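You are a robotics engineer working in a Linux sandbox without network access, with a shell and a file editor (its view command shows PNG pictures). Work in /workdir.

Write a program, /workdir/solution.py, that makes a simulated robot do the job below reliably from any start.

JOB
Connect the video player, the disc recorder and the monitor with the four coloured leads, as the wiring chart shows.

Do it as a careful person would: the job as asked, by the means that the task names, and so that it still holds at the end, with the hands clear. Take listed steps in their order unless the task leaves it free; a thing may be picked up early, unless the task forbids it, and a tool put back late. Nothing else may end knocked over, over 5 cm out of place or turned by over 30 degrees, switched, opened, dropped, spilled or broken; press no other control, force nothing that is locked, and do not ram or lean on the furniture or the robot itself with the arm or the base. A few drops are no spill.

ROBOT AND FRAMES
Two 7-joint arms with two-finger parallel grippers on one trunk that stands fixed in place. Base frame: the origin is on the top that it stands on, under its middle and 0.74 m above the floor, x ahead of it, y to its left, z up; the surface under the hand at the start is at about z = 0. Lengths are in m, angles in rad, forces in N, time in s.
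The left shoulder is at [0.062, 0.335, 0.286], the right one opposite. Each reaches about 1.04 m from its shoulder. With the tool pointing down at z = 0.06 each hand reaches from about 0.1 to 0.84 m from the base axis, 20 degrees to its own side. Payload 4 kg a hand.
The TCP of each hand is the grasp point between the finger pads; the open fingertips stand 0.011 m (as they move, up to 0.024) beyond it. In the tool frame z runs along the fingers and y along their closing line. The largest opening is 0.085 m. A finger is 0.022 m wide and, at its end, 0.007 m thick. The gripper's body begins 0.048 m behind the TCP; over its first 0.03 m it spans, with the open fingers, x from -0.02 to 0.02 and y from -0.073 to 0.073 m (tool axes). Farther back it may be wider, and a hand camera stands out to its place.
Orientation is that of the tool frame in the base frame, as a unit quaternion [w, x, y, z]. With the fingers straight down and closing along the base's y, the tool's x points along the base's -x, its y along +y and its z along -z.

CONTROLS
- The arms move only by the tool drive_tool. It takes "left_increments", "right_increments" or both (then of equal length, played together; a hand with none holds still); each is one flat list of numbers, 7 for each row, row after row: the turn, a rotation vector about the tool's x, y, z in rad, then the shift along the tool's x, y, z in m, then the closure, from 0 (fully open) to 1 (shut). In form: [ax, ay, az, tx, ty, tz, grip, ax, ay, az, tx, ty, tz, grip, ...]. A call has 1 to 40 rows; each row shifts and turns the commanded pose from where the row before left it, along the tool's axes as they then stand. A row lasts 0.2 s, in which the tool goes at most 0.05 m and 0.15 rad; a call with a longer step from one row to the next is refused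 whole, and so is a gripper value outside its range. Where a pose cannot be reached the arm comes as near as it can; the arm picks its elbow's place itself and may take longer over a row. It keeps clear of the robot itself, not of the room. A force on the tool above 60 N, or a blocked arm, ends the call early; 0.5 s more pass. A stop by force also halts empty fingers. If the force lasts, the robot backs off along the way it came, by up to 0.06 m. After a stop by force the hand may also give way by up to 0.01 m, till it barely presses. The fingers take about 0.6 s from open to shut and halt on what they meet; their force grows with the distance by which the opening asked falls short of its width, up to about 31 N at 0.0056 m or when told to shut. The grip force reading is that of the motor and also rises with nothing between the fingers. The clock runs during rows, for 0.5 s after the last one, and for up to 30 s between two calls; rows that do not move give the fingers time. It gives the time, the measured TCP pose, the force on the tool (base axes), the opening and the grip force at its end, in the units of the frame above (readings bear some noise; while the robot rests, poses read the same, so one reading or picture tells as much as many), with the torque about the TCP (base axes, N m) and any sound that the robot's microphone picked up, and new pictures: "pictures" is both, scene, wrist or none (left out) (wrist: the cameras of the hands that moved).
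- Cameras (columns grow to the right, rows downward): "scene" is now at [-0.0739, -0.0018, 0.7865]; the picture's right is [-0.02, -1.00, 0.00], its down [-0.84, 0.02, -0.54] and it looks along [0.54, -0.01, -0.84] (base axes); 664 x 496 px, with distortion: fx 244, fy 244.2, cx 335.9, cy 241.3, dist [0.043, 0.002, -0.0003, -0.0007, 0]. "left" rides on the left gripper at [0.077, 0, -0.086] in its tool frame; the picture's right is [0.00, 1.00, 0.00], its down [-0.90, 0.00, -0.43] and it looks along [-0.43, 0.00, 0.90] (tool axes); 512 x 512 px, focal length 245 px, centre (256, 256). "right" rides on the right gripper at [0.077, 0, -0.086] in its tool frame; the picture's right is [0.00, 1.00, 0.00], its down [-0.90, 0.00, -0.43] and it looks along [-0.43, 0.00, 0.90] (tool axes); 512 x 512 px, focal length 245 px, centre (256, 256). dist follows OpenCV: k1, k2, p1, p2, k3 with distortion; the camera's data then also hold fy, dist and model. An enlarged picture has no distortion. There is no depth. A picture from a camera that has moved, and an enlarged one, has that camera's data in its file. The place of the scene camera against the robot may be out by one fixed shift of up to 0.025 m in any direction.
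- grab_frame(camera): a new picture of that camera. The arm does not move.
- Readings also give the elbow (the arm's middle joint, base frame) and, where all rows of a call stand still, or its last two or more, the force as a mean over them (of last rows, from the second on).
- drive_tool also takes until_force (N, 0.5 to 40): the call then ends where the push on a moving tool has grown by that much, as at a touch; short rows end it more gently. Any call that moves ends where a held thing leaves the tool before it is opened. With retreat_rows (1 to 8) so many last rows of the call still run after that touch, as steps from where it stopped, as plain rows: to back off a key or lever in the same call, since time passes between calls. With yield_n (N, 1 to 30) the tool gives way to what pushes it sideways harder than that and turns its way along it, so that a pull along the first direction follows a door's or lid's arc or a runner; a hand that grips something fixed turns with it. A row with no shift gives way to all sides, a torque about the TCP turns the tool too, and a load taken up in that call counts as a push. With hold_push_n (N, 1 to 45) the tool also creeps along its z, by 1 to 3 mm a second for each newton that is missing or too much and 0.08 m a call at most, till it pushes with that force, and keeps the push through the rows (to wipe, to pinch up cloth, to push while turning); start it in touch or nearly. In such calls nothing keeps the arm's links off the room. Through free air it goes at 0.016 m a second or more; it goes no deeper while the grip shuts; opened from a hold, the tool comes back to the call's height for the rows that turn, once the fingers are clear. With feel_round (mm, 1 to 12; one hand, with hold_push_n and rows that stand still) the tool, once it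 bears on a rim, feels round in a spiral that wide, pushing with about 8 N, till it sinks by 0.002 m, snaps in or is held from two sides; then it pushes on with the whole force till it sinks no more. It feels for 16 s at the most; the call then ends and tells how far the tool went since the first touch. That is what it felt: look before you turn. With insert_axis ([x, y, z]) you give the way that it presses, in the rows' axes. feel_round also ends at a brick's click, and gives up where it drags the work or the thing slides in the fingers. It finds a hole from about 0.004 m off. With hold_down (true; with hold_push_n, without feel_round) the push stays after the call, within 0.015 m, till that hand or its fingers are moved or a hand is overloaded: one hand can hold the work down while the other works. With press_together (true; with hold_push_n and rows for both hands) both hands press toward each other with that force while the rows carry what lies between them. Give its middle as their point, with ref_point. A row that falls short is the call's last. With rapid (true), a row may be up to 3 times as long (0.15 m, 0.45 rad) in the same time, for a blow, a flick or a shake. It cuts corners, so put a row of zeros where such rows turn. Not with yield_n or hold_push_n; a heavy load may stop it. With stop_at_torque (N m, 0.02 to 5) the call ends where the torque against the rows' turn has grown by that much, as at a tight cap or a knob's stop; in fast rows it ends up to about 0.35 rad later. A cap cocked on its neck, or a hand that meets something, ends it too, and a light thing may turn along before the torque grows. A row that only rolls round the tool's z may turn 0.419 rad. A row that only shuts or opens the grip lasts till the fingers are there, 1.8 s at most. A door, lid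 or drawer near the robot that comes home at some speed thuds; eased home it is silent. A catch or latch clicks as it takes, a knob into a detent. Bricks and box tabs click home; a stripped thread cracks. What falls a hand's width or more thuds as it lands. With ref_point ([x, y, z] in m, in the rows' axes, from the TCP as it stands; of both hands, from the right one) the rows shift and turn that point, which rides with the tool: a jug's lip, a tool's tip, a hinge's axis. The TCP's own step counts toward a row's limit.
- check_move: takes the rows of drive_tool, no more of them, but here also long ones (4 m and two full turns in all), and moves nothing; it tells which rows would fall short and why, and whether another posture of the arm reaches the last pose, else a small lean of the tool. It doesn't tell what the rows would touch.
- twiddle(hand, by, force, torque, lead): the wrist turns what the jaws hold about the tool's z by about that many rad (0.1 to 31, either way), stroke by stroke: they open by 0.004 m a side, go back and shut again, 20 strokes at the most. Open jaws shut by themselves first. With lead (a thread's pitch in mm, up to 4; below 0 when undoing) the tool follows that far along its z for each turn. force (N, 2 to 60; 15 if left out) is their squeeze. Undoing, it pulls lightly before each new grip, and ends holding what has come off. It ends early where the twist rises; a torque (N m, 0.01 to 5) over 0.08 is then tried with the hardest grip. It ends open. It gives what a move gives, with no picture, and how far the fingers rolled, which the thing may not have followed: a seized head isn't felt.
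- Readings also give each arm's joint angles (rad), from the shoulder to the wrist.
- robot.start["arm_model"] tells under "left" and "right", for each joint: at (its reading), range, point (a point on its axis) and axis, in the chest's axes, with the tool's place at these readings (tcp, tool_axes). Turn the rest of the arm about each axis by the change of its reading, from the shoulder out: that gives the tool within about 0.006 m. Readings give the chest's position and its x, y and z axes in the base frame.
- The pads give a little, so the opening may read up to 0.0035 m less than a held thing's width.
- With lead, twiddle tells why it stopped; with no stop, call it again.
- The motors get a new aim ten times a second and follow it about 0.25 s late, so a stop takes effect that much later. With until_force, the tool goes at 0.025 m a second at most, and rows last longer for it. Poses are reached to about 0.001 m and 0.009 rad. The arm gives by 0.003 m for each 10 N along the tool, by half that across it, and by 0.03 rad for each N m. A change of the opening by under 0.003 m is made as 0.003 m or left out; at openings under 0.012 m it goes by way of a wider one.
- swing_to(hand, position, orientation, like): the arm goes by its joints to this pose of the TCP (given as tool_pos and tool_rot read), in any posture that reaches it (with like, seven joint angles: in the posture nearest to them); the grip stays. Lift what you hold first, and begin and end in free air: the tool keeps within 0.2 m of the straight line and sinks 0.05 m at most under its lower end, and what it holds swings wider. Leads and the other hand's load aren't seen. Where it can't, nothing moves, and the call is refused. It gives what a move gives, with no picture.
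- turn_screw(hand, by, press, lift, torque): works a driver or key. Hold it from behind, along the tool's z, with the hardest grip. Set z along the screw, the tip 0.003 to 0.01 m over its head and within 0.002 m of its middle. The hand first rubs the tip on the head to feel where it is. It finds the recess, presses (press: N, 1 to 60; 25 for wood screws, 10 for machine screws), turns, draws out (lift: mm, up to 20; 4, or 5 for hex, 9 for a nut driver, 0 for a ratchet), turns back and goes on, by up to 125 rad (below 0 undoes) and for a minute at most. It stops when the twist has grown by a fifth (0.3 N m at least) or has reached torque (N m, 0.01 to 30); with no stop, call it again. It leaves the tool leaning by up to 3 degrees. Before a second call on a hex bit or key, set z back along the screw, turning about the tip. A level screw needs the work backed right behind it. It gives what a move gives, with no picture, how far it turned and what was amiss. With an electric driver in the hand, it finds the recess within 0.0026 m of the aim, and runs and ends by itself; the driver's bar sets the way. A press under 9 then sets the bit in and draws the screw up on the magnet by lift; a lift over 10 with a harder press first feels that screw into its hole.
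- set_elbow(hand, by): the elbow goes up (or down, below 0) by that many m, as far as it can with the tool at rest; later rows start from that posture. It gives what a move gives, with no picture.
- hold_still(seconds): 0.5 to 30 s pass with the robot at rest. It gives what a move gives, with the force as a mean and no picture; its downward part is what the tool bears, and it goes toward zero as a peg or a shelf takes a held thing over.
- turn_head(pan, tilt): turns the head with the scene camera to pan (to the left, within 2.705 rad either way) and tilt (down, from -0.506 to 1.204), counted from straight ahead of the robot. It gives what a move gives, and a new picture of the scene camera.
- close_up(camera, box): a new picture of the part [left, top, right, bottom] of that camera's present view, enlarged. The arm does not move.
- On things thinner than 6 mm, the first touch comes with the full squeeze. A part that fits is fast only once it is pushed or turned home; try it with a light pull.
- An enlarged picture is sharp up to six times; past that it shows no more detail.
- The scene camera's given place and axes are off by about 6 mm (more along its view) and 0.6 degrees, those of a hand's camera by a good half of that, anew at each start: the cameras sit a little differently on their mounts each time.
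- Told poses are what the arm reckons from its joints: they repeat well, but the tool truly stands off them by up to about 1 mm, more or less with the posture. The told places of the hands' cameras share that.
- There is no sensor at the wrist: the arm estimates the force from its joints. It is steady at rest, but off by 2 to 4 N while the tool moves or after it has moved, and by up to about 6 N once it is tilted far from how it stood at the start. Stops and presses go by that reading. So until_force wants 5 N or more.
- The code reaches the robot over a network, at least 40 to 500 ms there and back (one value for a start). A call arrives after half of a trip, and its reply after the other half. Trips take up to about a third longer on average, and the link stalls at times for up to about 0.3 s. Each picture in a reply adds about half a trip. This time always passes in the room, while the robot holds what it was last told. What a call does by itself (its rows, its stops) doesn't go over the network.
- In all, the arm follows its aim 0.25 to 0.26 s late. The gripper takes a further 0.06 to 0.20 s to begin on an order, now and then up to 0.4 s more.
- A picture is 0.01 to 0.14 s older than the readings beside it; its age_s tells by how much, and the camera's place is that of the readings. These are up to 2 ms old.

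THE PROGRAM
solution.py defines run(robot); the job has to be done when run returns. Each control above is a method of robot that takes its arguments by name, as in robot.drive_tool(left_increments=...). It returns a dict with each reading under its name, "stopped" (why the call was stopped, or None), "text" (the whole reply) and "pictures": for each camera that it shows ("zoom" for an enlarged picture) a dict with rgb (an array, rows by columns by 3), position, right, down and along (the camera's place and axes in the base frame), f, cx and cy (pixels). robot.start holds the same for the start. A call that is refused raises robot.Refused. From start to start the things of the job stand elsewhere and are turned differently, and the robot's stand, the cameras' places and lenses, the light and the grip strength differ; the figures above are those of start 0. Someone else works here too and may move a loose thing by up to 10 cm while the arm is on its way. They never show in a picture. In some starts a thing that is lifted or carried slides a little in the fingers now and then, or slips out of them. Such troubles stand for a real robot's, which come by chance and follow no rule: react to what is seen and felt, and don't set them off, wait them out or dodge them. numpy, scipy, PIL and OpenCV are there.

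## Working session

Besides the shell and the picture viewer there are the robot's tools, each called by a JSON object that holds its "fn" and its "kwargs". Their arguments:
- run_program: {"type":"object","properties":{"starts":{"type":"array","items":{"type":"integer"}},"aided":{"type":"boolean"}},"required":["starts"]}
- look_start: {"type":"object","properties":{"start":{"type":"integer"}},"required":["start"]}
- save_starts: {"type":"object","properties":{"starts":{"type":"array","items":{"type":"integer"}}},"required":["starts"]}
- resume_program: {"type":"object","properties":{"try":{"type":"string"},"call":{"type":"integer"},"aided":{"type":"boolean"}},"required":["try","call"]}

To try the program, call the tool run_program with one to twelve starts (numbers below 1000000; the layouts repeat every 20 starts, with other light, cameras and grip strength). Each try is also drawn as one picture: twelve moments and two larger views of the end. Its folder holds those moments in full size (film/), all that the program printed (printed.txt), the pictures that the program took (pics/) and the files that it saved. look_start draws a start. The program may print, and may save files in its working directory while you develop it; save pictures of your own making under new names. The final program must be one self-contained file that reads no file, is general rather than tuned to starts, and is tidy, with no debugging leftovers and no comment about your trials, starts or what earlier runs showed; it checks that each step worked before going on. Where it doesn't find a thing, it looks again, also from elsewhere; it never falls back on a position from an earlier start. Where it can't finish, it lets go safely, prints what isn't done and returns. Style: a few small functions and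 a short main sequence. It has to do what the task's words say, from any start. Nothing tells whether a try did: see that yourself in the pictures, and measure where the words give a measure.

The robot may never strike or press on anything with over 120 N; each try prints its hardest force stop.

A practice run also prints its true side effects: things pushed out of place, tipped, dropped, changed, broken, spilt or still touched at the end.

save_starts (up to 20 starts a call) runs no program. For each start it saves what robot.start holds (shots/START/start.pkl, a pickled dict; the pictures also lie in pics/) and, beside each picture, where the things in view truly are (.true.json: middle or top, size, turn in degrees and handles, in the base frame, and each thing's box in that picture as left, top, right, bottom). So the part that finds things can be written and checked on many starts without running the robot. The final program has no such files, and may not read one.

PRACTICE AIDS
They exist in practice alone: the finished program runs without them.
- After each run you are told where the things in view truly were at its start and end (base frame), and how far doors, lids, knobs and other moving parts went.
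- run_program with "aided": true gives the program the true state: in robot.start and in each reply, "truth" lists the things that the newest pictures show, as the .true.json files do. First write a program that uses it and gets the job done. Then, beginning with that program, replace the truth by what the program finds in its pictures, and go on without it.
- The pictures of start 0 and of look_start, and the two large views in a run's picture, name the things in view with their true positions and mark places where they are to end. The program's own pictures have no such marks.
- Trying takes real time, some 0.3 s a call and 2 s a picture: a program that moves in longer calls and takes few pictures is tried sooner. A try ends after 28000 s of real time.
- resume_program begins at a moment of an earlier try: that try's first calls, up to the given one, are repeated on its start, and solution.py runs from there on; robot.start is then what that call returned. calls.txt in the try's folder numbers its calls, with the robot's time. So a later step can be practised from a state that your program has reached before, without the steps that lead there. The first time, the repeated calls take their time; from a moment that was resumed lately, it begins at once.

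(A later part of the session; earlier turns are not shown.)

```bash
cd /workdir && cat src/c_leads.py src/d_arm.py src/e_plan.py
```

```text
def hidden_pixels(view, devices, balls):
    """The pixels that show a device, the robot or the camera's own fingers rather than the table."""
    hidden = np.zeros(view.rgb.shape[:2], np.uint8)
    hidden[max(0, int(view.centre[1] + 0.08 * view.f)):] = 1
    cube = np.array(list(product(np.linspace(-1, 1, 6), repeat=3)))
    sphere = cube / np.linalg.norm(cube, axis=1, keepdims=True)
    solids = [device.point(middle + cube * (half + 0.003))
              for device in devices.values() for middle, half in device.boxes()]
    for points in solids + [ball[:3] + (ball[3] + 0.012) * sphere for ball in balls]:
        ahead = points[(points - view.camera.p) @ view.camera.R[:, 2] > 0.02]
        if len(ahead):
            cv2.fillConvexPoly(hidden, cv2.convexHull(view.project(ahead).astype(np.int32)), 1)
    return hidden


def lead_shares(rgb, seen, step):
    """How much each cell of a plan of the table shows of each lead, from 0 to 1."""
    wide, narrow = (int(size / step) | 1 for size in (0.05, 0.007))
    window = cv2.getStructuringElement(cv2.MORPH_ELLIPSE, (narrow, narrow))
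    rgb = np.where(seen[..., None], rgb, np.median(rgb[seen], 0) if seen.any() else 0)
    table = cv2.medianBlur(rgb.astype(np.uint8), wide).astype(np.float32)
    scale, glare = rgb.max(-1) + 20, rgb.min(-1) > np.maximum(205, table.min(-1) + 15)
    shares = {}
    for colour in ("yellow", "red", "blue"):
        excess = tint(rgb, colour) * scale
        share = ramp(excess / np.maximum(cv2.dilate(excess, window), 0.35 * scale), 0.25, 0.6)
        # Glare on a lead would pass for white, so it is given to the colour beside and around it.
        share = np.maximum(share, glare * ramp(cv2.dilate(share, window), 0.5, 0.9) * (colour == "yellow"))
        shares[colour] = cv2.morphologyEx(share, cv2.MORPH_CLOSE, window)
    rise = np.maximum((rgb - table).min(-1), 0) * ramp(np.max(list(shares.values()), 0), 0.7, 0.3)
    least = np.clip(255 - table.min(-1), 25, 15 + 0.6 * table.min(-1))
    shares["white"] = ramp(rise / np.maximum(cv2.dilate(rise, window), least), 0.2, 0.75)
    return shares


class LeadMap:
    """A plan of part of the table with the leads on it, drawn from (view, hidden pixels) pairs."""

    # A plug has its colour on both flanks of its body, on its boot and on the lead behind it, but none beside
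    # or before it. Each row: weight, places along and across the plug, and how those across are combined.
    PATTERN = [(1.0, np.linspace(-0.013, 0.013, 6), [-0.0042, 0.0042], np.min),
               (0.3, [-0.021, -0.025], [0.0], np.max),
               (0.2, [-0.036], np.linspace(-0.009, 0.009, 7), np.max),
               (-0.6, np.linspace(-0.024, 0.015, 6), [-0.011, 0.011], np.max),
               (-0.4, [0.02], [-0.0045, 0.0045], np.max),
               (-0.4, [0.033], np.linspace(-0.012, 0.012, 7), np.max)]

    def __init__(self, views, middle, half_size, step):
        self.corner, self.step = np.subtract(middle[:2], half_size), step
        cells = self.corner + grid(*[np.arange(0, 2 * half, step) for half in half_size])
        points = np.insert(cells, 2, PLUG_RADIUS, -1)
        nearest = np.full(cells.shape[:2], np.inf)
        self.leads = {colour: np.zeros(cells.shape[:2], np.float32) for colour in CHART}
        for view, hidden in views:
            seen = view.shows(points) & (view.resample(hidden, points) == 0)
            distance = np.where(seen, np.linalg.norm(points - view.camera.p, axis=-1), np.inf)
            better, nearest = distance < nearest, np.minimum(distance, nearest)
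            for colour, share in lead_shares(view.resample(view.rgb, points), seen, step).items():
                self.leads[colour][better] = share[better]
        self.unseen = np.isinf(nearest)
        self.points = {colour: cells[share > 0.7] for colour, share in self.leads.items()}

    def plugs(self, colour):
        """Scores and poses of what looks like a loose plug of a colour, the likeliest first."""
        covered = np.max([self.leads[other] for other in CHART if other != colour] + [self.unseen], 0)
        cells = np.argwhere(cv2.GaussianBlur(self.leads[colour], (0, 0), 0.003 / self.step) > 0.68)
        turns = turn(np.arange(0, 2 * np.pi, 0.1)[:, None] * UP)
        score, found = 0, []
        for weight, along, across, combine in self.PATTERN:
            image = np.minimum(self.leads[colour] + (0.5 if weight > 0 else 0.25) * covered, 1)
            offsets = grid(along, across) @ turns[:, None, :2, :2].swapaxes(2, 3) / self.step
            places = np.moveaxis(cells[:, None, None, None] + offsets, -1, 0)
            samples = map_coordinates(image, places, order=1, mode="nearest")
            score = score + weight * combine(samples, -1).mean(-1)
        while len(cells) and score.max() > 0.85:
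            cell, heading = np.unravel_index(np.argmax(score), score.shape)
            place = np.append(self.corner + cells[cell] * self.step, PLUG_RADIUS)
            found.append((score.max(), Pose(place, turns[heading])))
            score[np.linalg.norm(cells - cells[cell], axis=1) * self.step < 0.04] = 0
        return found

    def surrounds(self, place):
        """Whether a place lies well inside the plan."""
        inside = place[:2] - self.corner
        return min(*inside, *np.multiply(self.unseen.shape, self.step) - inside) > 0.06

    def around(self, colour, place, heading):
        """The points of a lead, along and across a heading from a place."""
        return ((self.points[colour] - place[:2]) @ turn(heading * UP)[:2, :2]).T

    def astride(self, colour, place, heading):
        """The place and opening at which the fingers stand on both sides of a lead, or None."""
        along, across = self.around(colour, place, heading)
        between = (np.abs(along) < 0.013) & (np.abs(across) < 0.035)
        if not between.any() or np.ptp(along[between]) < 0.018 or np.ptp(across[between]) > 0.038:
            return None
        aside = (across[between].max() + across[between].min()) / 2
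        return place + aside * level(heading + np.pi / 2), np.ptp(across[between]) + 0.008

    def finger_room(self, colour, place, heading, opening=OPENING, glare=0.0):
        """The gap from the open fingertips astride a lead, and from all between them, to the other leads."""
        room = 0.05
        for other in set(CHART) - {colour}:
            along, across = np.abs(self.around(other, place, heading))
            gap = np.maximum(along - 0.011, across - opening / 2 - 0.007)
            room = gap[across >= glare * (other == "white")].min(initial=room)
        return room

    def plug_room(self, colour, plug):
        """The fingers' room at a plug; white on its body is only glare, unless it runs on beyond the pin."""
        along, across = self.around("white", plug.p, plug.heading)
        runs_on = np.any((np.abs(along - PIN_TIP - 0.01) < 0.005) & (np.abs(across) < 0.02))
        return self.finger_room(colour, plug.p, plug.heading, glare=0.0 if runs_on else PLUG_RADIUS)

    def crosses_pin(self, colour, plug):
        """Whether another lead shows on both sides of a plug's pin."""
        for other in set(CHART) - {colour}:
            along, across = self.around(other, plug.p, plug.heading)
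            beside = across[np.hypot(along - (HALF_BODY + PIN_TIP) / 2, across) < 0.013]
            if min(beside.max(initial=0), -beside.min(initial=0)) > PLUG_RADIUS + 0.001:
                return True
        return False


def outline(view, plug):
    """Pixels on the edges of a plug that is seen from behind, and the edges' normals."""
    towards = (view.camera.p - plug.p) @ plug.R * [0, 1, 1]
    top = unit(towards)
    side = np.cross([1, 0, 0], top)

    def ring(along, radius, angles):
        return [along, 0, 0] + radius * (np.outer(np.sin(angles), side) + np.outer(np.cos(angles), top))

    def flank(start, end, first, last, sign):
        return np.linspace([start, 0, 0] + sign * first * side, [end, 0, 0] + sign * last * side, 6)

    edges = [ring(HALF_BODY, PLUG_RADIUS, np.linspace(-1.1, 1.1, 12)),
             ring(-0.0132, PLUG_RADIUS, np.linspace(1.5, 2.3, 4)),
             ring(-0.0132, PLUG_RADIUS, -np.linspace(1.5, 2.3, 4))]
    edges += [flank(-0.011, 0.013, PLUG_RADIUS, PLUG_RADIUS, sign) for sign in (-1, 1)]
    edges += [flank(-0.0235, -0.019, 0.0033, 0.0039, sign) for sign in (-1, 1)]
    pixels = [view.project(plug.p + edge @ plug.R.T) for edge in edges]
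    tangents = np.vstack([np.gradient(edge, axis=0) for edge in pixels])
    normals = tangents[:, ::-1] * [1, -1] / np.linalg.norm(tangents, axis=1, keepdims=True)
    return np.vstack(pixels), normals


def fit_plug(view, plug):
    """Shift and turn a lying plug a little, until its outline lies on edges in the picture."""
    scale = view.f / np.linalg.norm(plug.p - view.camera.p)
    image = cv2.GaussianBlur(np.log(view.rgb + 20), (0, 0), 0.0003 * scale)

    def varied(x):
        return plug @ Pose(x * [0.003, 0.0012, 0], turn(0.1 * x[2] * UP))

    def mismatch(x):
        pixels, normals = outline(view, varied(x))
        sides = np.array([pixels + sign * 0.0005 * scale * normals for sign in (-1, 1)], np.float32)
        inside, outside = cv2.remap(image, sides[..., 0], sides[..., 1], cv2.INTER_LINEAR)
        return 0.01 * x @ x - np.tanh(np.abs(inside - outside).max(-1) / 0.5).mean()

    starts = sorted(map(np.array, product(np.linspace(-1.5, 1.5, 7), repeat=3)), key=mismatch)[:4]
    simplex = 0.3 * np.eye(4, 3, -1)
    fits = [minimize(mismatch, x, method="Nelder-Mead", options={"initial_simplex": x + simplex, "xatol": 0.02})
            for x in starts]
    return varied(min(fits, key=lambda fit: fit.fun).x)


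# ---------------------------------------------------------------- arms

class Arm:
    """One arm: its geometry, its readings and its plain moves."""

    def __init__(self, robot, name, readings, heard):
        self.robot, self.name, self.side, self.readings, self.heard = robot, name, SIDES[name], readings, heard
        self.mount, self.white, self.opening, self.busy = np.zeros(6), 190, OPENING, False
        model = robot.start["arm_model"][name]
        chest, axes = np.array(robot.start["chest position"]), np.array(robot.start["chest axes"])
        self.modelled, (self.low, self.high) = np.array(model["at"]), np.array(model["range"]).T
        self.pivots = model["point"] @ axes + chest
        self.hinges = np.array([unit(hinge) for hinge in model["axis"] @ axes])
        self.tool = Pose(model["tcp"] @ axes + chest, (model["tool_axes"] @ axes).T)
        self.seeds = np.random.default_rng(0).uniform(self.low, self.high, (160, 7))

    def reading(self, name):
        return np.array(self.readings[f"{self.name}_{name}"])

    @property
    def joints(self):
        return self.reading("joint angles")

    @property
    def pose(self):
        return Pose(self.reading("tool_pos"), Rotation.from_quat(np.roll(self.reading("tool_rot"), -1)).as_matrix())

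    def forward(self, postures):
        """Tool poses, joint pivots and joint axes of an array of postures."""
        axes, shift, pivots, hinges = np.tile(np.eye(3), (len(postures), 1, 1)), 0, [], []
        for pivot, hinge, angles in zip(self.pivots, self.hinges, (postures - self.modelled).T):
            pivots.append(axes @ pivot + shift)
            hinges.append(axes @ hinge)
            axes = axes @ turn(angles[:, None] * hinge)
            shift = pivots[-1] - axes @ pivot
        return Pose(shift, axes) @ self.tool, np.stack(pivots, 1), np.stack(hinges, 1)

    def solve(self, pose, postures, steps):
        """Bend each of the postures towards a tool pose; also tells which of them get there."""
        for _ in range(steps):
            tool, pivots, hinges = self.forward(postures)
            twist = Rotation.from_matrix(pose.R @ tool.R.transpose(0, 2, 1)).as_rotvec()
            error = np.hstack([pose.p - tool.p, 0.3 * twist])
            jacobian = np.concatenate([np.cross(hinges, tool.p[:, None] - pivots), 0.3 * hinges], 2)
            normal = jacobian.transpose(0, 2, 1) @ jacobian + 2e-4 * np.eye(6)
            change = (jacobian @ np.linalg.solve(normal, error[..., None]))[..., 0]
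            change /= np.maximum(1, 2 * np.abs(change).max(1, keepdims=True))
            postures = np.clip(postures + change, self.low + 0.05, self.high - 0.05)
        return postures, np.linalg.norm(error, axis=1) < 1e-3

    def balls(self, postures):
        """Balls (x, y, z, radius) round the hand, the forearm and the upper arm in each posture."""
        tool, pivots, _ = self.forward(np.atleast_2d(postures))
        hand = tool.p[:, None] + HAND[:, :3] @ tool.R.transpose(0, 2, 1)
        links = [pivots[:, a] + share * (pivots[:, b] - pivots[:, a])
                 for a, b, last in ((3, 5, 0.75), (3, 1, 0.6)) for share in np.linspace(0, last, 4)]
        centres = np.concatenate([hand, np.stack(links, 1)], 1)
        return np.insert(centres, 3, np.append(HAND[:, 3], [0.055] * len(links)), 2)

    def call(self, control, **arguments):
        try:
            reply = getattr(self.robot, control)(**arguments)
        except self.robot.Refused as refusal:
            raise Setback(f"{control} was refused: {refusal}")
        self.readings.update(reply)
        self.heard.update(sound for sound in ("snap", "pop") if sound in str(reply.get("heard")))
        return reply

    def drive(self, steps, **options):
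        """Play rows of turns and shifts, with the fingers at their set opening."""
        rows = [float(value) for step in steps for value in (*step, 1 - self.opening / 0.085)]
        return self.call("drive_tool", **{f"{self.name}_increments": rows}, **options)

    def move(self, goal, step=0.025, **options):
        """Take the tool straight to a pose; tells whether it got there."""
        way = self.pose.inverse @ goal
        twist = Rotation.from_matrix(way.R).as_rotvec()
        count = int(min(40, 1 + max(np.linalg.norm(way.p) / step, np.linalg.norm(twist) / 0.12)))
        reply = self.drive([(*twist / count, *way.p @ turn(twist * row / count) / count) for row in range(count)],
                           **options)
        return not reply["stopped"] and np.linalg.norm(self.pose.p - goal.p) < 0.006

    def grip(self, opening):
        self.opening = opening
        self.drive(np.zeros((1, 6)))

    def swing_once(self, goal, posture):
        """One swing by the joints; tells whether the robot accepted it."""
        try:
            reply = self.call("swing_to", hand=self.name, position=goal.p.tolist(), like=posture.tolist(),
                              orientation=np.roll(Rotation.from_matrix(goal.R).as_quat(), 1).tolist())
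        except Setback:
            return False
        if reply["stopped"] or np.abs(self.joints - posture).max() > 0.3:
            raise Setback(f"the {self.name} arm did not get to the planned posture")
        return True

    def swing(self, posture, halvings=3):
        """Go to a posture; a way that bows out far or is refused is taken in halves, and at last in straight legs."""
        places, axes = self.forward(np.linspace(self.joints, posture, 9))[0]
        bow = np.linalg.norm(places - np.linspace(places[0], places[-1], 9), axis=1).max()
        sag = min(places[0, 2], places[-1, 2]) - places[:, 2].min()
        if bow < 0.13 and sag < 0.035 and self.swing_once(Pose(places[-1], axes[-1]), posture):
            return
        if halvings:
            self.swing((self.joints + posture) / 2, halvings - 1)
            self.swing(posture, halvings - 1)
        elif not self.move(Pose(places[-1], axes[-1])):
            raise Setback(f"the {self.name} arm was stopped on its way")

    def look(self, box=None):
        reply = self.call("close_up", camera=self.name, box=box) if box else self.call("grab_frame", camera=self.name)
        picture = reply["pictures"]["zoom" if box else self.name]
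        self.white = max(self.white, np.percentile(picture["rgb"], 99.9))
        return View(picture, self.name, self.mount, self.white)


# ---------------------------------------------------------------- planning

def gaps(balls, others):
    """The gap from each ball to the nearest of some other balls."""
    centres = balls[..., :3].reshape(-1, 3)
    return (cdist(centres, others[:, :3]) - others[:, 3]).min(1).reshape(balls.shape[:-1]) - balls[..., 3]


def clearances(balls, devices, others=None):
    """The smallest gap from each set of balls to each device, to the trunk and, less a margin, to another arm."""
    room = [device.distance(balls[..., :3]) - balls[..., 3] for device in devices.values()]
    room.append(gaps(balls, TRUNK) - 0.01)
    if others is not None:
        room.append(gaps(balls, others) - 0.03)
    return np.min(room, -1)


def hand_room(pose, devices, opening=OPENING):
    centres = HAND[:, :3].copy()
    centres[:6, 1] += np.sign(centres[:6, 1]) * (opening - OPENING) / 2
    return clearances(np.insert(pose.p + centres @ pose.R.T, 3, HAND[:, 3], 1), devices).min()


def postures_for(arm, poses, devices, others=None):
    """Costs and postures (option, pose, joint) in which an arm can run through poses that lie close together."""
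    chain, usable = [arm.seeds], True
    for pose in poses:
        postures, reached = arm.solve(pose, chain[-1], 30 if len(chain) == 1 else 8)
        usable &= reached & (len(chain) == 1 or np.abs(postures - chain[-1]).max(1) < 0.9)
        chain.append(postures)
    chain = np.stack(chain[1:], 1)[usable]
    if not len(chain):
        return np.zeros(0), chain
    balls = arm.balls(chain.reshape(-1, 7)).reshape(*chain.shape[:2], -1, 4)
    room = clearances(balls[:, :, 6:], devices, others).min((0, 2))
    slack = np.minimum(chain - arm.low, arm.high - chain).min(1) * [1, 1, 1, 2, 1, 1, 1]
    stretch = chain[..., 3].min(1)
    elbow = balls[:, :, len(HAND), 2].min(1)
    cost = 6 * np.exp(-slack / 0.15).sum(1) + np.exp(-room / 0.015) + 3 * np.exp(-stretch / 0.3) - 4 * elbow
    usable = (room > 0.003) & (slack.min(1) > 0.12) & (elbow > 0.2)
    return cost[usable], chain[usable]


def travel(starts, goals):
    """The cost of the joints' way between each pair of postures."""
    return 0.4 * cdist(starts, goals, "chebyshev") + 0.25 * cdist(starts, goals)


def keeps_clear(balls, devices, others, anchor):
    """Which ways (way, moment, ball) keep clear of everything, fairly low, and within a held lead's length."""
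    room = np.array([*clearances(balls, devices, others), (balls[..., 2] - balls[..., 3]).min(-1) - 0.03])
    # A way may run close to a thing only near an end that is itself as close to that thing.
    ramps = np.linspace(0, 0.1, balls.shape[1])
    needed = np.minimum(0.03, np.minimum(room[..., :1] + ramps, room[..., -1:] + ramps[::-1]))
    fingers = balls[:, :, 0, :3]
    clear = np.all(room >= needed - 0.005, 0) & (fingers[..., 2] < max(0.55, fingers[0, 0, 2] + 0.03))
    if anchor is not None:
        span = np.linalg.norm(fingers - anchor, axis=-1)
        clear &= (span < max(LEAD_LENGTH - 0.03, span[0, [0, -1]].max() + 0.01)) & (fingers[..., 2] < 0.22)
    return clear.all(1)


def detours(arm, start, goal):
    """Ever bolder batches of postures to pass through: near the tool's straight way and near that of the joints."""
    random = np.random.default_rng(1)
    places, axes = arm.forward(np.array([start, goal]))[0]
    twist = Rotation.from_matrix(axes[1] @ axes[0].T).as_rotvec()
    for spread, shares in product((0.2, 0.45, 0.8), (np.array([[0.5]]), np.array([[0.2], [0.8]]))):
        vias = start + shares * (goal - start) + random.normal(0, spread, (120, 1, 7))
        aims = places[0] + shares * (places[1] - places[0]) + random.normal(0.05 * UP, spread / 5, (120, 1, 3))
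        aims = Pose(aims.reshape(-1, 3), np.tile(turn(shares * twist) @ axes[0], (120, 1, 1)))
        guided = arm.solve(aims, vias.reshape(-1, 7), 8)[0].reshape(vias.shape)
        yield np.clip(np.vstack([guided, vias]), arm.low + 0.1, arm.high - 0.1)


def route(arm, start, goal, devices, others, anchor=None):
    """Postures to swing through on a short and clear way to a goal; None if there is no such way."""
    def clear_ones(vias, moments):
        knots = np.insert(vias, [0, vias.shape[1]], [start, goal], 1)
        ways = np.linspace(knots[:, :-1], knots[:, 1:], moments // (vias.shape[1] + 1), axis=2)
        balls = arm.balls(ways.reshape(-1, 7)).reshape(len(vias), -1, *arm.balls(start).shape[1:])
        length = sum(np.linalg.norm(np.diff(way, axis=1), axis=-1).sum(1) for way in (balls[:, :, 0], 0.3 * knots))
        clear = keeps_clear(balls, devices, others, anchor)
        return vias[clear][np.argsort(length[clear])]

    if len(clear_ones(np.zeros((1, 0, 7)), 150)):
        return [goal]
    for vias in detours(arm, start, goal):
        likely = clear_ones(vias, 30)[:10]
        for best in clear_ones(likely, 150) if len(likely) else ():
            return [*best, goal]
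    return None
```

```bash
cd /workdir && cat src/g_choose.py
```

```text
# ---------------------------------------------------------------- choosing what to do next

# A job takes a plug to its socket; `pick` and `put` are the arm's postures at its two ends.
Job = namedtuple("Job", "colour device plug arm tilt roll pick put", defaults=(None, None, None))
# A pinch is a way to set the fingers astride a lead.
Pinch = namedtuple("Pinch", "place heading tilt opening cost")
# A drag carries a pinched lead by a shift and a swivel, through the arm's `postures`.
Drag = namedtuple("Drag", "colour arm pinch shift swivel postures", defaults=(None,))


def looks_like(plug, seated):
    """Whether what seems to be a plug on the table is only the boot of a seated one."""
    return np.linalg.norm((plug.p - seated.p)[:2]) < 0.045 and plug.R[:, 0] @ seated.R[:, 0] > 0.7


def lead_ends(bench, table, colour):
    """The poses of a lead's two plugs, in the order of its devices on the chart; None for one that is not seen."""
    devices = [bench.devices[name] for name in CHART[colour]]
    ends = [device.seat(colour) if colour in device.filled else None for device in devices]
    found = sorted(table.plugs(colour), key=lambda scored: 0.1 * bench.mishaps(scored[1].p) - scored[0])
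    found = [plug for _, plug in found if not any(end and looks_like(plug, end) for end in ends)]
    loose = sorted(found[:ends.count(None)], key=lambda plug: -plug.p[1])
    if len(loose) == 1 and ends == [None, None] and loose[0].R[1, 0] < 0:
        return [None, loose[0]]
    return [end or (loose.pop(0) if loose else None) for end in ends]


def lead_course(first, second):
    """Roughly where a lead will lie between two plugs: a curve of its length that leaves both straight."""
    t = np.linspace(0, 1, 40)[:, None]
    for bulge in np.arange(0.06, 0.3, 0.02):
        knots = [plug.p + (BOOT_END - bulge * inner) * plug.R[:, 0]
                 for plug, inner in ((first, 0), (first, 1), (second, 1), (second, 0))]
        course = np.hstack([(1 - t) ** 3, 3 * t * (1 - t) ** 2, 3 * t ** 2 * (1 - t), t ** 3]) @ knots
        if np.linalg.norm(np.diff(course, axis=0), axis=1).sum() > LEAD_LENGTH:
            break
    return np.vstack([first.p, course])


def grasp_of(plug, tilt):
    """The tool pose that takes a lying plug by the rear of its body."""
    return pinch_at(plug.p - 0.003 * plug.R[:, 0], plug.heading, tilt) + 0.001 * UP


def pinch_at(place, heading, tilt):
    """The tool pose in which the shut fingertips just reach the table at a place."""
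    return fingertips_at(np.array([*place[:2], 0.011 * np.sin(tilt)]), tool_axes(heading, tilt))


def way_in(device, colour, roll, hold):
    """Tool poses that bring a plug home: waiting above and before the socket, just short of it, and seated."""
    seated = device.seat(colour, roll) @ hold
    short = seated + (HALF_BODY - PIN_TIP - STANDOFF) * device.axes[:, 0]
    return [short + device.axes @ [-0.03, 0, 0.05], short, seated]


def anchor_of(bench, colour):
    """Where a lead leaves its seated plug; None if both plugs are loose."""
    seats = [device.seat(colour) for device in bench.devices.values() if colour in device.filled]
    return seats[0].p + BOOT_END * seats[0].R[:, 0] if seats else None


def job_options(bench, job, rolls):
    """Costs and completed jobs, for one arm and tilt, at each roll about the plug that leaves room for the hand."""
    grasp, device, options = grasp_of(job.plug, job.tilt), job.device, []
    ways = {roll: way_in(device, job.colour, roll, job.plug.inverse @ grasp) for roll in rolls}
    ways = {roll: poses for roll, poses in ways.items()
            if hand_room(poses[-1] + 0.005 * device.axes[:, 0], bench.devices) > 0.002}
    if not ways or hand_room(grasp, bench.devices) < 0.004:
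        return []
    pick_cost, picks = postures_for(job.arm, [grasp + HOVER * UP, grasp], bench.devices)
    pick_cost += travel([job.arm.joints], picks[:, 0])[0]
    for roll in ways if len(picks) else ():
        put_cost, puts = postures_for(job.arm, ways[roll], bench.devices)
        if len(puts):
            cost = pick_cost[:, None] + put_cost + 2 * travel(picks[:, 0], puts[:, 0]) + abs(roll) + 2 * job.tilt
            pick, put = np.unravel_index(np.argmin(cost), cost.shape)
            options.append((cost[pick, put], job._replace(roll=roll, pick=picks[pick], put=puts[put])))
    return options


def plan_job(bench, plug, colour, device):
    """The easiest way for either arm to take a plug to its socket, or None."""
    for rolls in ((0.0, 0.25, -0.25), (0.5, -0.5, 0.7, -0.7, -0.9)):
        options = [option for arm, tilt in product(bench.arms, (0.2, 0.33, 0.45))
                   for option in job_options(bench, Job(colour, device, plug, arm, tilt), rolls)]
        for _, job in sorted(options, key=lambda option: option[0])[:5]:
            if route(job.arm, job.pick[0], job.put[0], bench.devices, None, anchor_of(bench, colour)):
                note("job", colour, device.name, job.arm.name, _, job.tilt, job.roll, plug.p[:2], np.degrees(plug.heading), round(np.abs(job.pick[0] - job.put[0]).max(), 1))
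                return job
    return None


def pinches_on(bench, table, colour, headings, tilts, margin):
    """Each way to take hold of a lead alone; tight ones, and those askew of the lead, cost more."""
    points = table.points[colour]
    points = points[np.unique(np.round(points / (6 * table.step)), axis=0, return_index=True)[1]]
    for point, heading in product(points, headings):
        place, opening = table.astride(colour, np.append(point, 0), heading) or (None, None)
        free = table.finger_room(colour, place, heading, opening) if opening else -1
        for tilt in tilts if free > margin else ():
            room = hand_room(pinch_at(place, heading, tilt), bench.devices, opening)
            cost = 20 * opening + np.exp(-room / 0.005) + np.exp(-free / 0.008) + bench.mishaps(place)
            if room > margin:
                yield Pinch(place, heading, tilt, opening, cost)


def pinches_for(bench, table, colour, plug):
    """The best few pinches for moving a plug: near it, but not on its nose, which slips out of the fingers."""
    def cost(pinch):
        offset = (pinch.place - plug.p) @ plug.R[:, :2]
        distance = np.linalg.norm(offset)
        on_nose = max(0, offset[0] - 0.002) if distance < 0.04 else 0
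        leaning_on_lead = pinch.tilt > 0.2 and distance > 0.012
        return pinch.cost + 10 * distance + 100 * on_nose + 0.5 * leaning_on_lead

    pinches = pinches_on(bench, table, colour, np.arange(-np.pi, np.pi, np.pi / 12), (0.15, 0.35), 0.003)
    unlike = {}
    for pinch in sorted(pinches, key=cost):
        unlike.setdefault((*np.round(pinch.place / 0.02), round(pinch.heading / 0.5)), pinch)
    return list(unlike.values())[:30]


def drops_for(bench, table, colour, plug, pinch, slack):
    """Shifts and turns of a pinched lead that leave its plug in the open, with the plug's pose, the best first.

    A plug close to the fingers moves and turns with them; one further off only trails behind.
    """
    place = pinch.place
    heading = pinch.heading + np.pi * (level(pinch.heading) @ (plug.p + 0.02 * plug.R[:, 0] - place) < 0)
    trailing = np.linalg.norm(plug.p - place) > 0.05
    reach = np.linalg.norm(plug.p - place) if trailing else level(heading) @ (plug.p - place)
    steps, anchor, options = np.arange(-0.12, 0.13, 0.03), anchor_of(bench, colour), []
    for x, y, swivel in product(steps, steps, (0.0,) if trailing else (-0.7, 0.0, 0.7)):
        goal = place + [x, y, 0]
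        trail = plug.p - goal
        bearing = np.arctan2(trail[1], trail[0]) if trailing else heading + swivel
        moved = Pose(goal + reach * level(bearing), turn(bearing * UP))
        gain = np.linalg.norm(trail) - reach if trailing else np.linalg.norm(moved.p - plug.p)
        taut = anchor is not None and np.linalg.norm(goal - anchor) > max(
            slack - abs(reach), np.linalg.norm(place - anchor) - 0.01)
        if gain < 0.04 or taut or not table.surrounds(goal):
            continue
        room = min(table.finger_room(colour, moved.p, bearing), hand_room(grasp_of(moved, 0.3), bench.devices),
                   table.finger_room(colour, goal, heading + swivel) + 0.02)
        astray = max(0, 0.2 - moved.p[0]) + max(0, abs(moved.p[1]) - 0.36)
        options.append((4 * np.hypot(x, y) + 0.3 * abs(swivel) - 40 * min(room, 0.04) + 15 * astray
                        + max(0, -moved.R[0, 0]) + bench.mishaps(moved.p), goal - place, swivel, moved))
    return [option[1:] for option in sorted(options, key=lambda option: option[0])]


def drag_poses(drag):
    """Tool poses of a drag: above the lead, on it, lifted, carried over, set down and above it again."""
    place, heading, tilt = drag.pinch[:3]
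    take = pinch_at(place, heading, tilt)
    leave = pinch_at(place + drag.shift, heading + drag.swivel, tilt) + 0.003 * UP
    return [take + HOVER * UP, take, take + 0.05 * UP, leave + 0.05 * UP, leave, leave + HOVER * UP]


def plan_drag(bench, table, colour, plug, device=None):
    """A way to pull an awkward plug out to where an arm can take it to its device, or None.

    Without a device the plug's pose is only a guess, and the lead is not pulled away from its seated end.
    """
    jobs, slack = {}, LEAD_LENGTH - 0.04 if device else 0.0

    def workable(drop):
        cell = (*np.round(drop[2].p / 0.05), round(drop[2].heading / 0.7))
        if cell not in jobs and device and len(jobs) < 40:
            jobs[cell] = plan_job(bench, drop[2], colour, device)
        return jobs.get(cell)

    for pinch in pinches_for(bench, table, colour, plug):
        options, drops = [], drops_for(bench, table, colour, plug, pinch, slack)
        for (shift, swivel, _), arm in product(list(islice(filter(workable, drops), 3)) or drops[:3], bench.arms):
            drag = Drag(colour, arm, pinch, shift, swivel)
            if min(hand_room(pose, bench.devices) for pose in drag_poses(drag)) > 0.002:
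                cost, postures = postures_for(arm, drag_poses(drag), bench.devices)
                cost += travel([arm.joints], postures[:, 0])[0] + 0.3 * len(options)
                options += [(cost[index], drag._replace(postures=postures[index])) for index in np.argsort(cost)[:1]]
        for _, drag in sorted(options, key=lambda option: option[0]):
            if route(drag.arm, drag.arm.joints, drag.postures[0], bench.devices, None):
                note("drag", colour, drag.arm.name, _, "plug", plug.p[:2], np.degrees(plug.heading), "at", pinch.place[:2], np.degrees(pinch.heading), pinch.tilt, drag.shift[:2], drag.swivel)
                return drag
    return None


def next_step(bench, table):
    """The next plug to push home, or else the next one to drag into the open; None if none can be reached."""
    ends = {colour: dict(zip(CHART[colour], lead_ends(bench, table, colour))) for colour in CHART}
    loose = [(ends[c][device.name], c, device) for c, device in bench.open_sockets() if ends[c][device.name]]

    def rank(plug, colour, device):
        far_end = [end for name, end in ends[colour].items() if name != device.name][0]
        course = lead_course(device.seat(colour), far_end or plug)[:, :2]
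        buries = sum(cdist(course, [other.p[:2]]).min() < 0.04 for other, c, _ in loose if c != colour)
        covered = table.plug_room(colour, plug) < 0.001 or bench.mishaps(plug.p) > 1
        return 3 * covered + buries + 0.7 * bench.tries[colour, device.name]

    note("rank", *[f"{c[0]}{d.name[0]}:{rank(p, c, d):.1f}" for p, c, d in loose])
    for plug, colour, device in sorted(loose, key=lambda entry: rank(*entry)):
        if bench.tries[colour, device.name] < MOST_TRIES:
            step = bench.mishaps(plug.p) < 2 and plan_job(bench, plug, colour, device)
            step = step or plan_drag(bench, table, colour, plug, device)
            if step:
                bench.tries[colour, device.name] += 1
                return step
            note("stuck", colour, device.name, plug.p, np.degrees(plug.heading))
    return None


def step_for_unseen(bench, table):
    """A drag for a lead whose loose plug is hidden: it is taken far from its other plug."""
    for colour, device in bench.open_sockets():
        ends, points = lead_ends(bench, table, colour), np.insert(table.points[colour], 2, PLUG_RADIUS, 1)
        if None in ends and len(points) and bench.tries[colour, device.name] < MOST_TRIES:
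            known = (ends[0] or ends[1] or Pose(np.median(points, 0), None)).p
            spans = np.linalg.norm(points - known, axis=1)
            away = points[np.argmax(spans * (spans < LEAD_LENGTH + 0.05))] - known
            drag = plan_drag(bench, table, colour, Pose(known + away, turn(np.arctan2(away[1], away[0]) * UP)))
            if drag:
                bench.tries[colour, device.name] += 1
                return drag
    return None
```

```bash
cd /workdir && cat src/h_work.py; cat tmp/rec.py
```

```text
# ---------------------------------------------------------------- handling plugs and leads

def zoom_on(arm, point, size):
    """An enlarged picture, `size` pixels wide, round a point."""
    local = (point - arm.pose.p) @ arm.pose.R - CAMERA
    pixel = 256 + 245 * np.array([local[1], local @ np.cross(CAMERA_AIM, [0, 1, 0])]) / (local @ CAMERA_AIM)
    left, top = np.clip(pixel - size / 2, 0, 512 - size).astype(int).tolist()
    return arm.look([left, top, left + size, top + size])


def look_closely(bench, arm, place):
    view = zoom_on(arm, place, 200)
    return view, LeadMap([bench.with_hidden(view)], place, (0.07, 0.07), 0.0005)


def lower(arm, pose):
    """Lower the open fingers to the table."""
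    arm.move(pose + 0.02 * UP)
    free = arm.reading("contact_force")
    if not arm.move(pose, step=0.007) or arm.reading("contact_force")[2] - free[2] > 10:
        raise Setback("the fingers did not get down to the table")
    note("down", arm.pose.p - pose.p, arm.reading("contact_force") - free)


def check_held(arm, widths=(0.0095, 0.0135)):
    if not widths[0] < arm.reading("width") < widths[1]:
        raise Setback(f"the {arm.name} hand does not hold what it should")


def let_go(arm):
    """Open the fingers a little and lift them clear."""
    if arm.opening < OPENING:
        arm.grip(OPENING)
    if arm.pose.p[2] < 0.085:
        arm.move(arm.pose + (0.03 * UP - 0.05 * arm.pose.R[:, 2]))
    arm.opening, arm.busy = OPENING, False


def refined(drag, pinches):
    """The drag with its pinch set anew, to the one of some pinches that is most like it."""
    old = drag.pinch
    new = min(pinches, key=lambda pinch: pinch.cost + 60 * np.linalg.norm(pinch.place - old.place), default=None)
    if new is None or np.linalg.norm(new.place - old.place) > 0.03:
        raise Setback(f"the {drag.colour} lead cannot be taken alone here")
    note("pinch", new.place - old.place, new.opening, new.heading - old.heading)
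    shift, swivel = drag.shift + old.place - new.place, drag.swivel + old.heading - new.heading
    return drag._replace(pinch=new, shift=shift, swivel=swivel)


def take_lead(bench, drag):
    """Look closely at the lead and pinch it; returns the drag as it is now to be made."""
    arm, headings = drag.arm, drag.pinch.heading + np.array([-0.25, 0.0, 0.25])
    table = look_closely(bench, arm, drag.pinch.place)[1]
    drag = refined(drag, pinches_on(bench, table, drag.colour, headings, [drag.pinch.tilt], 0.0))
    place, heading, tilt, arm.opening, _ = drag.pinch
    lower(arm, pinch_at(place, heading, tilt))
    # Fingers askew of a lead would push it towards the device as they shut, so they first rake it outward.
    raked = place - RAKE * min(bench.devices.values(), key=lambda device: device.distance(place)).axes[:, 0]
    if arm.opening > 0.028 and table.finger_room(drag.colour, raked, heading, arm.opening) > 0:
        arm.move(pinch_at(raked, heading, tilt), step=0.005)
        note("raked", zoom_on(arm, place, 200) and "")
    arm.grip(0.0)
    note("gripped", arm.reading("width"), zoom_on(arm, place, 200) and "")
    check_held(arm, (0.0005, 0.02))
    return drag


def pull_clear(bench, drag):
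    """Pinch a lead and carry it gently a little way, so that its plug comes to lie in the open."""
    arm = drag.arm
    try:
        bench.go(arm, drag.postures)
        carried, laid = drag_poses(take_lead(bench, drag))[3:5]
        down = arm.pose
        if not all(arm.move(pose, step=0.005, until_force=8) for pose in (down + 0.05 * UP, carried)):
            arm.move(Pose(np.append(down.p[:2], arm.pose.p[2]), down.R), step=0.012)
            arm.move(down + 0.003 * UP, step=0.012)
            raise Setback(f"the {drag.colour} lead cannot be carried that way")
        note("dragged", arm.reading("width"), arm.reading("contact_force"))
        arm.move(laid, step=0.012)
    finally:
        bench.failures.append(drag.pinch.place)
        let_go(arm)


def pick_up(bench, job):
    """Look closely at the plug, take it and lift it; returns the tool's pose in the plug's frame."""
    arm = job.arm
    bench.go(arm, job.pick)
    view, table = look_closely(bench, arm, job.plug.p)
    near = [plug for _, plug in table.plugs(job.colour)
            if np.linalg.norm(plug.p - job.plug.p) < 0.025 and plug.R[:, 0] @ job.plug.R[:, 0] > 0.85]
    if not near:
        raise Setback(f"the {job.colour} plug is not where it was")
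    plug = fit_plug(view, near[0])
    grasp = grasp_of(plug, job.tilt)
    room = table.plug_room(job.colour, plug)
    note("hover", plug.p[:2], np.degrees(plug.heading), room, plug=plug, colour=job.colour)
    if room < -0.001 or hand_room(grasp, bench.devices) < 0:
        bench.failures.append(plug.p)
        raise Setback(f"there is no room for the fingers at the {job.colour} plug")
    lower(arm, grasp)
    arm.grip(0.0)
    note("gripped", arm.reading("width"))
    check_held(arm)
    hold = Pose((plug.inverse @ arm.pose).p * [1, 0, 1], tool_axes(0.0, job.tilt))
    note("hold", hold=hold, colour=job.colour)
    note("zoom", zoom_on(arm, plug.p, 130) and "") 
    from_under = 0.003 * UP - 0.02 * plug.R[:, 0]
    if table.crosses_pin(job.colour, plug) and hand_room(grasp + from_under, bench.devices) > 0.002:
        note("from under")
        arm.move(arm.pose + from_under, step=0.007)
    arm.move(arm.pose + HOVER * UP, step=0.02)
    check_held(arm)
    return hold


def plan_brace(bench, job):
    """A start posture and a pose for the other hand on top of the device, nearly in line with the socket."""
    helper, device = bench.other(job.arm), job.device
    others = np.vstack([*job.arm.balls(job.put), bench.other_balls(helper)])
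    options = []
    for depth, aside, lean, heading in product((0.06, 0.13), (0.0, 0.06), (0.0, 0.4, 0.7), (0.7, 1.8, -1.2)):
        edge = device.size[1] / 2 - 0.03
        across = np.clip(device.sockets[job.colour] + helper.side * aside, -edge, edge)
        point = device.point([depth, across, device.size[2] + 0.011 * np.sin(lean)])
        pose = fingertips_at(point, turn([-helper.side * lean, 0, 0]) @ tool_axes(helper.side * heading, 0.0))
        cost, postures = postures_for(helper, [pose + 0.05 * UP, pose], bench.devices, others)
        cost += travel([helper.joints], postures[:, 0])[0] + 10 * abs(across - device.sockets[job.colour]) + lean
        options += [(cost[index], postures[index, 0], pose) for index in np.argsort(cost)[:1]]
    for _, posture, pose in sorted(options, key=lambda option: option[0])[:8]:
        if bench.way(helper, posture):
            return posture, pose
    raise Setback(f"the {helper.name} hand cannot get to the top of the {device.name}")


def hold_down(bench, job):
    """Press the other hand's shut fingers on top of the device, so that it does not slide away from the plug."""
    helper = bench.other(job.arm)
    posture, pose = plan_brace(bench, job)
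    bench.go(helper, [posture])
    helper.opening, helper.busy = 0.0, True
    helper.move(pose + 0.006 * UP, step=0.012)
    helper.drive(STILL, hold_push_n=25, hold_down=True, insert_axis=(-UP @ pose.R).tolist())
    note("brace", pose.p, helper.pose.p - pose.p, helper.reading("contact_force"), helper.readings["stopped"])
    if helper.reading("contact_force")[2] < 12:
        raise Setback(f"the {helper.name} hand does not bear on the {job.device.name}")


def press(arm, device, force, rows=STILL, **options):
    """Push the held plug straight into a device's front, and ease off again."""
    axis = (device.axes[:, 0] @ arm.pose.R).tolist()
    arm.readings.update({"heard": None, f"the {arm.name} tool went since the first touch": None}); note("x")
    arm.drive(rows, hold_push_n=force, insert_axis=axis, **options)
    note("push", arm.readings.get("heard"), arm.readings.get(f"the {arm.name} tool went since the first touch"), arm.readings.get(f"{arm.name}_mean force"))
    if arm.reading("contact_force") @ device.axes[:, 0] < -7:
        arm.drive(STILL, hold_push_n=2, insert_axis=axis)


def push_from_behind(job):
    """Drive home a plug that binds half way in: take it by the boot, where it cannot slide, and rock it."""
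    arm, device, axes = job.arm, job.device, tool_axes(0.0, job.tilt)
    front_corner = np.array([BOOT_END - 0.001, 0.0, -0.002])
    arm.grip(OPENING)
    arm.move(device.seat(job.colour, job.roll) @ fingertips_at(front_corner + 0.011 * axes[:, 0], axes), step=0.008)
    arm.grip(0.0)
    note("zoom", zoom_on(arm, device.seat(job.colour).p, 130) and "")
    check_held(arm, (0.002, 0.0135))
    phase = np.linspace(0, np.pi, 37)
    spiral = np.sin(phase)[:, None] * (np.outer(np.cos(6 * phase), device.axes[:, 1]) + np.outer(np.sin(6 * phase), UP))
    for force, sway in ((24, 0.04), (28, 0.06)):
        if "snap" not in arm.heard:
            press(arm, device, force, np.pad(sway * np.diff(spiral, axis=0) @ arm.pose.R, ((0, 0), (0, 3))),
                  ref_point=((device.socket(job.colour) - arm.pose.p) @ arm.pose.R).tolist())


def line_up(bench, job, hold, raised):
    """Bring the pin just before the hole, as the hand's camera sees it between the fingers."""
    arm, device = job.arm, job.device
    if not arm.move(way_in(device, job.colour, job.roll, hold)[1] + raised * UP, step=0.012):
        raise Setback(f"the way to the {device.name}'s {job.colour} socket is blocked")
    check_held(arm)
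    view = zoom_on(arm, (arm.pose @ hold.inverse).p, 130)
    pixel, quality = spot_socket(view, device, job.colour, 0.006, rim=False)
    shift = view.on_level(pixel, SOCKET_Z) - device.socket(job.colour)
    note("standoff", quality, shift @ device.axes, hold=hold, seat=device.seat(job.colour, job.roll))
    if quality > 0.2:
        device.place[:2] += shift[:2]
    elif quality < 0.05 and not bench.mishaps(device.socket(job.colour)):
        bench.failures.append(device.socket(job.colour))
        raise Setback(f"the {device.name}'s {job.colour} socket is not before the plug")
    arm.move(way_in(device, job.colour, job.roll, hold)[1] + raised * UP + 0.004 * device.axes[:, 0])


def push_home(bench, job, hold):
    """Push the plug into its socket until it clicks."""
    arm, device = job.arm, job.device
    arm.heard.discard("snap")
    for raised in (0.0, -0.0035, 0.0035):
        line_up(bench, job, hold, raised)
        press(arm, device, 26, feel_round=4)
        missing = (way_in(device, job.colour, job.roll, hold)[2].p - arm.pose.p) @ device.axes[:, 0]
        note("depth", -missing)
        note("zoom", zoom_on(arm, (arm.pose @ hold.inverse).p, 130) and "")
        if "snap" in arm.heard:
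            break
        if missing < 0.008:
            push_from_behind(job)
            break
    if "snap" not in arm.heard:
        raise Setback(f"the {job.colour} plug did not click into the {device.name}")
    device.filled.add(job.colour)


def release_device(helper):
    if helper.busy:
        helper.opening, helper.busy = OPENING, False
        helper.move(helper.pose + 0.06 * UP)


def put_back(bench, job):
    """Draw a plug back from its socket and lay it where it came from."""
    arm = job.arm
    if np.linalg.norm(arm.pose.p - job.device.socket(job.colour)) < 0.07:
        arm.move(arm.pose + -0.03 * job.device.axes[:, 0], step=0.01)
        arm.move(arm.pose + 0.05 * UP)
    release_device(bench.other(arm))
    bench.go(arm, job.pick, anchor_of(bench, job.colour))
    arm.move(grasp_of(job.plug, job.tilt) + 0.004 * UP, step=0.015)


def carry(bench, job, hold):
    """Swing the held plug to where it waits above and before its socket."""
    arm, waiting = job.arm, way_in(job.device, job.colour, job.roll, hold)[0]
    bench.go(arm, arm.solve(waiting, job.put[:1], 10)[0], anchor_of(bench, job.colour))
    check_held(arm)
    note("zoom", zoom_on(arm, (arm.pose @ hold.inverse).p, 130) and "")
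    if np.linalg.norm(arm.reading("contact_force")) > 12:
        raise Setback(f"the {job.colour} lead is caught on something")


def connect(bench, job):
    """Take one plug from the table to its socket."""
    arm = job.arm
    try:
        arm.busy = True
        hold = pick_up(bench, job)
        carry(bench, job, hold)
        hold_down(bench, job)
        push_home(bench, job, hold)
    except Setback:
        bench.failures.append(job.plug.p)
        if arm.opening == 0 and arm.reading("width") > 0.002 and arm.pose.p[2] > 0.045:
            put_back(bench, job)
        raise
    finally:
        let_go(arm)
        release_device(bench.other(arm))


# ---------------------------------------------------------------- the job

def choose_step(bench, unsure):
    """Look the table over, from more sides if need be; None when nothing is left that can be done."""
    if unsure or not bench.open_sockets():
        look_over(bench, LOOKOUTS[1:])
    step = next_step(bench, look_over(bench, LOOKOUTS[:1]))
    if step or not bench.open_sockets():
        return step
    table = look_over(bench, LOOKOUTS)
    return next_step(bench, table) or step_for_unseen(bench, table)


def connect_all(bench):
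    """Take step after step until every plug is seen to be home, or none that is left can be reached."""
    step = choose_step(bench, False)
    while step:
        try:
            (connect if isinstance(step, Job) else pull_clear)(bench, step)
            step = choose_step(bench, False)
        except Setback as setback:
            print("Setback:", setback)
            step = choose_step(bench, True)


def run(robot):
    bench = Bench(robot)
    for arm in bench.arms:
        arm.grip(OPENING)
    if not find_devices(bench):
        print("Not done: the three devices cannot be made out, so no lead is connected.")
        return
    connect_all(bench)
    for colour, device in bench.open_sockets():
        print(f"Not done: the {colour} plug is not in the {device.name}.")




# ---- development recorder ----
import pickle as _pk, time as _time
_run = run
_state = {}
def _fmt(x):
    if isinstance(x, np.ndarray) and x.ndim == 0: x = x.item()
    if isinstance(x, dict): return '{' + ' '.join(f'{k}:{_fmt(v)}' for k, v in x.items()) + '}'
    if isinstance(x, (list, tuple, np.ndarray)): return '[' + ' '.join(_fmt(v) for v in x) + ']'
    if isinstance(x, (float, np.floating)): return ('%.4f' % x) if abs(x) < 0.1 else ('%.3f' % x if abs(x) < 10 else '%.0f' % x)
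    return str(x)
def note(*a, **k):
    if a[0] in ("x", "zoom"): return
    try: _note(*a, **k)
    except Exception as e: _state['f'].write('note failed %r\n' % (e,))
def _note(*a, **k):
    r = _state['rec']
    _state['f'].write('%4d t=%5.1f ' % (r.n, r.t) + ' '.join(_fmt(x) for x in a) + '\n'); _state['f'].flush()
    r.log.append(('note', dict(args=[str(x) if isinstance(x, Exception) else x for x in a], **{q: (tuple(v) if isinstance(v, Pose) else v) for q, v in k.items()}), {'pictures': {}}))
_print = print
def print(*a):
    note('PRINT', *a); _print(*[str(x)[:110] for x in a])
class _Rec:
    def __init__(s, robot):
        s._r = robot; s.start = robot.start; s.Refused = robot.Refused; s.log = []; s.n = 0; s.t = 0
    def __getattr__(s, name):
        f = getattr(s._r, name)
        def g(**kw):
            s.n += 1
            try:
                rep = f(**kw)
            except s.Refused as e:
                note('   [refused]', name, str(e)[:300]); raise
            s.t = rep.get('time_s', s.t)
            r = dict(rep); r.pop('text', None); r['n'] = s.n
            r['pictures'] = {k: {**v, 'rgb': cv2.imencode('.png', v['rgb'])[1]} for k, v in (rep.get('pictures') or {}).items()}
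            s.log.append((name, kw, r))
            if (rep.get('stopped') or rep.get('heard')) and not (rep.get('heard') in (None,'snap') and 'it sank' in str(rep.get('stopped'))): note('   [%s]' % name, str(rep.get('stopped'))[:150], '| heard', rep.get('heard'))
            return rep
        return g
def run(robot):
    r = _state['rec'] = _Rec(robot); _state['f'] = open('notes.txt', 'w'); t = _time.time()
    try: _run(r)
    finally:
        note('END real %.0f s, cpu %.0f s' % (_time.time() - t, _time.process_time()))
        _pk.dump((robot.start, r.log), open('log.pkl', 'wb'))
```

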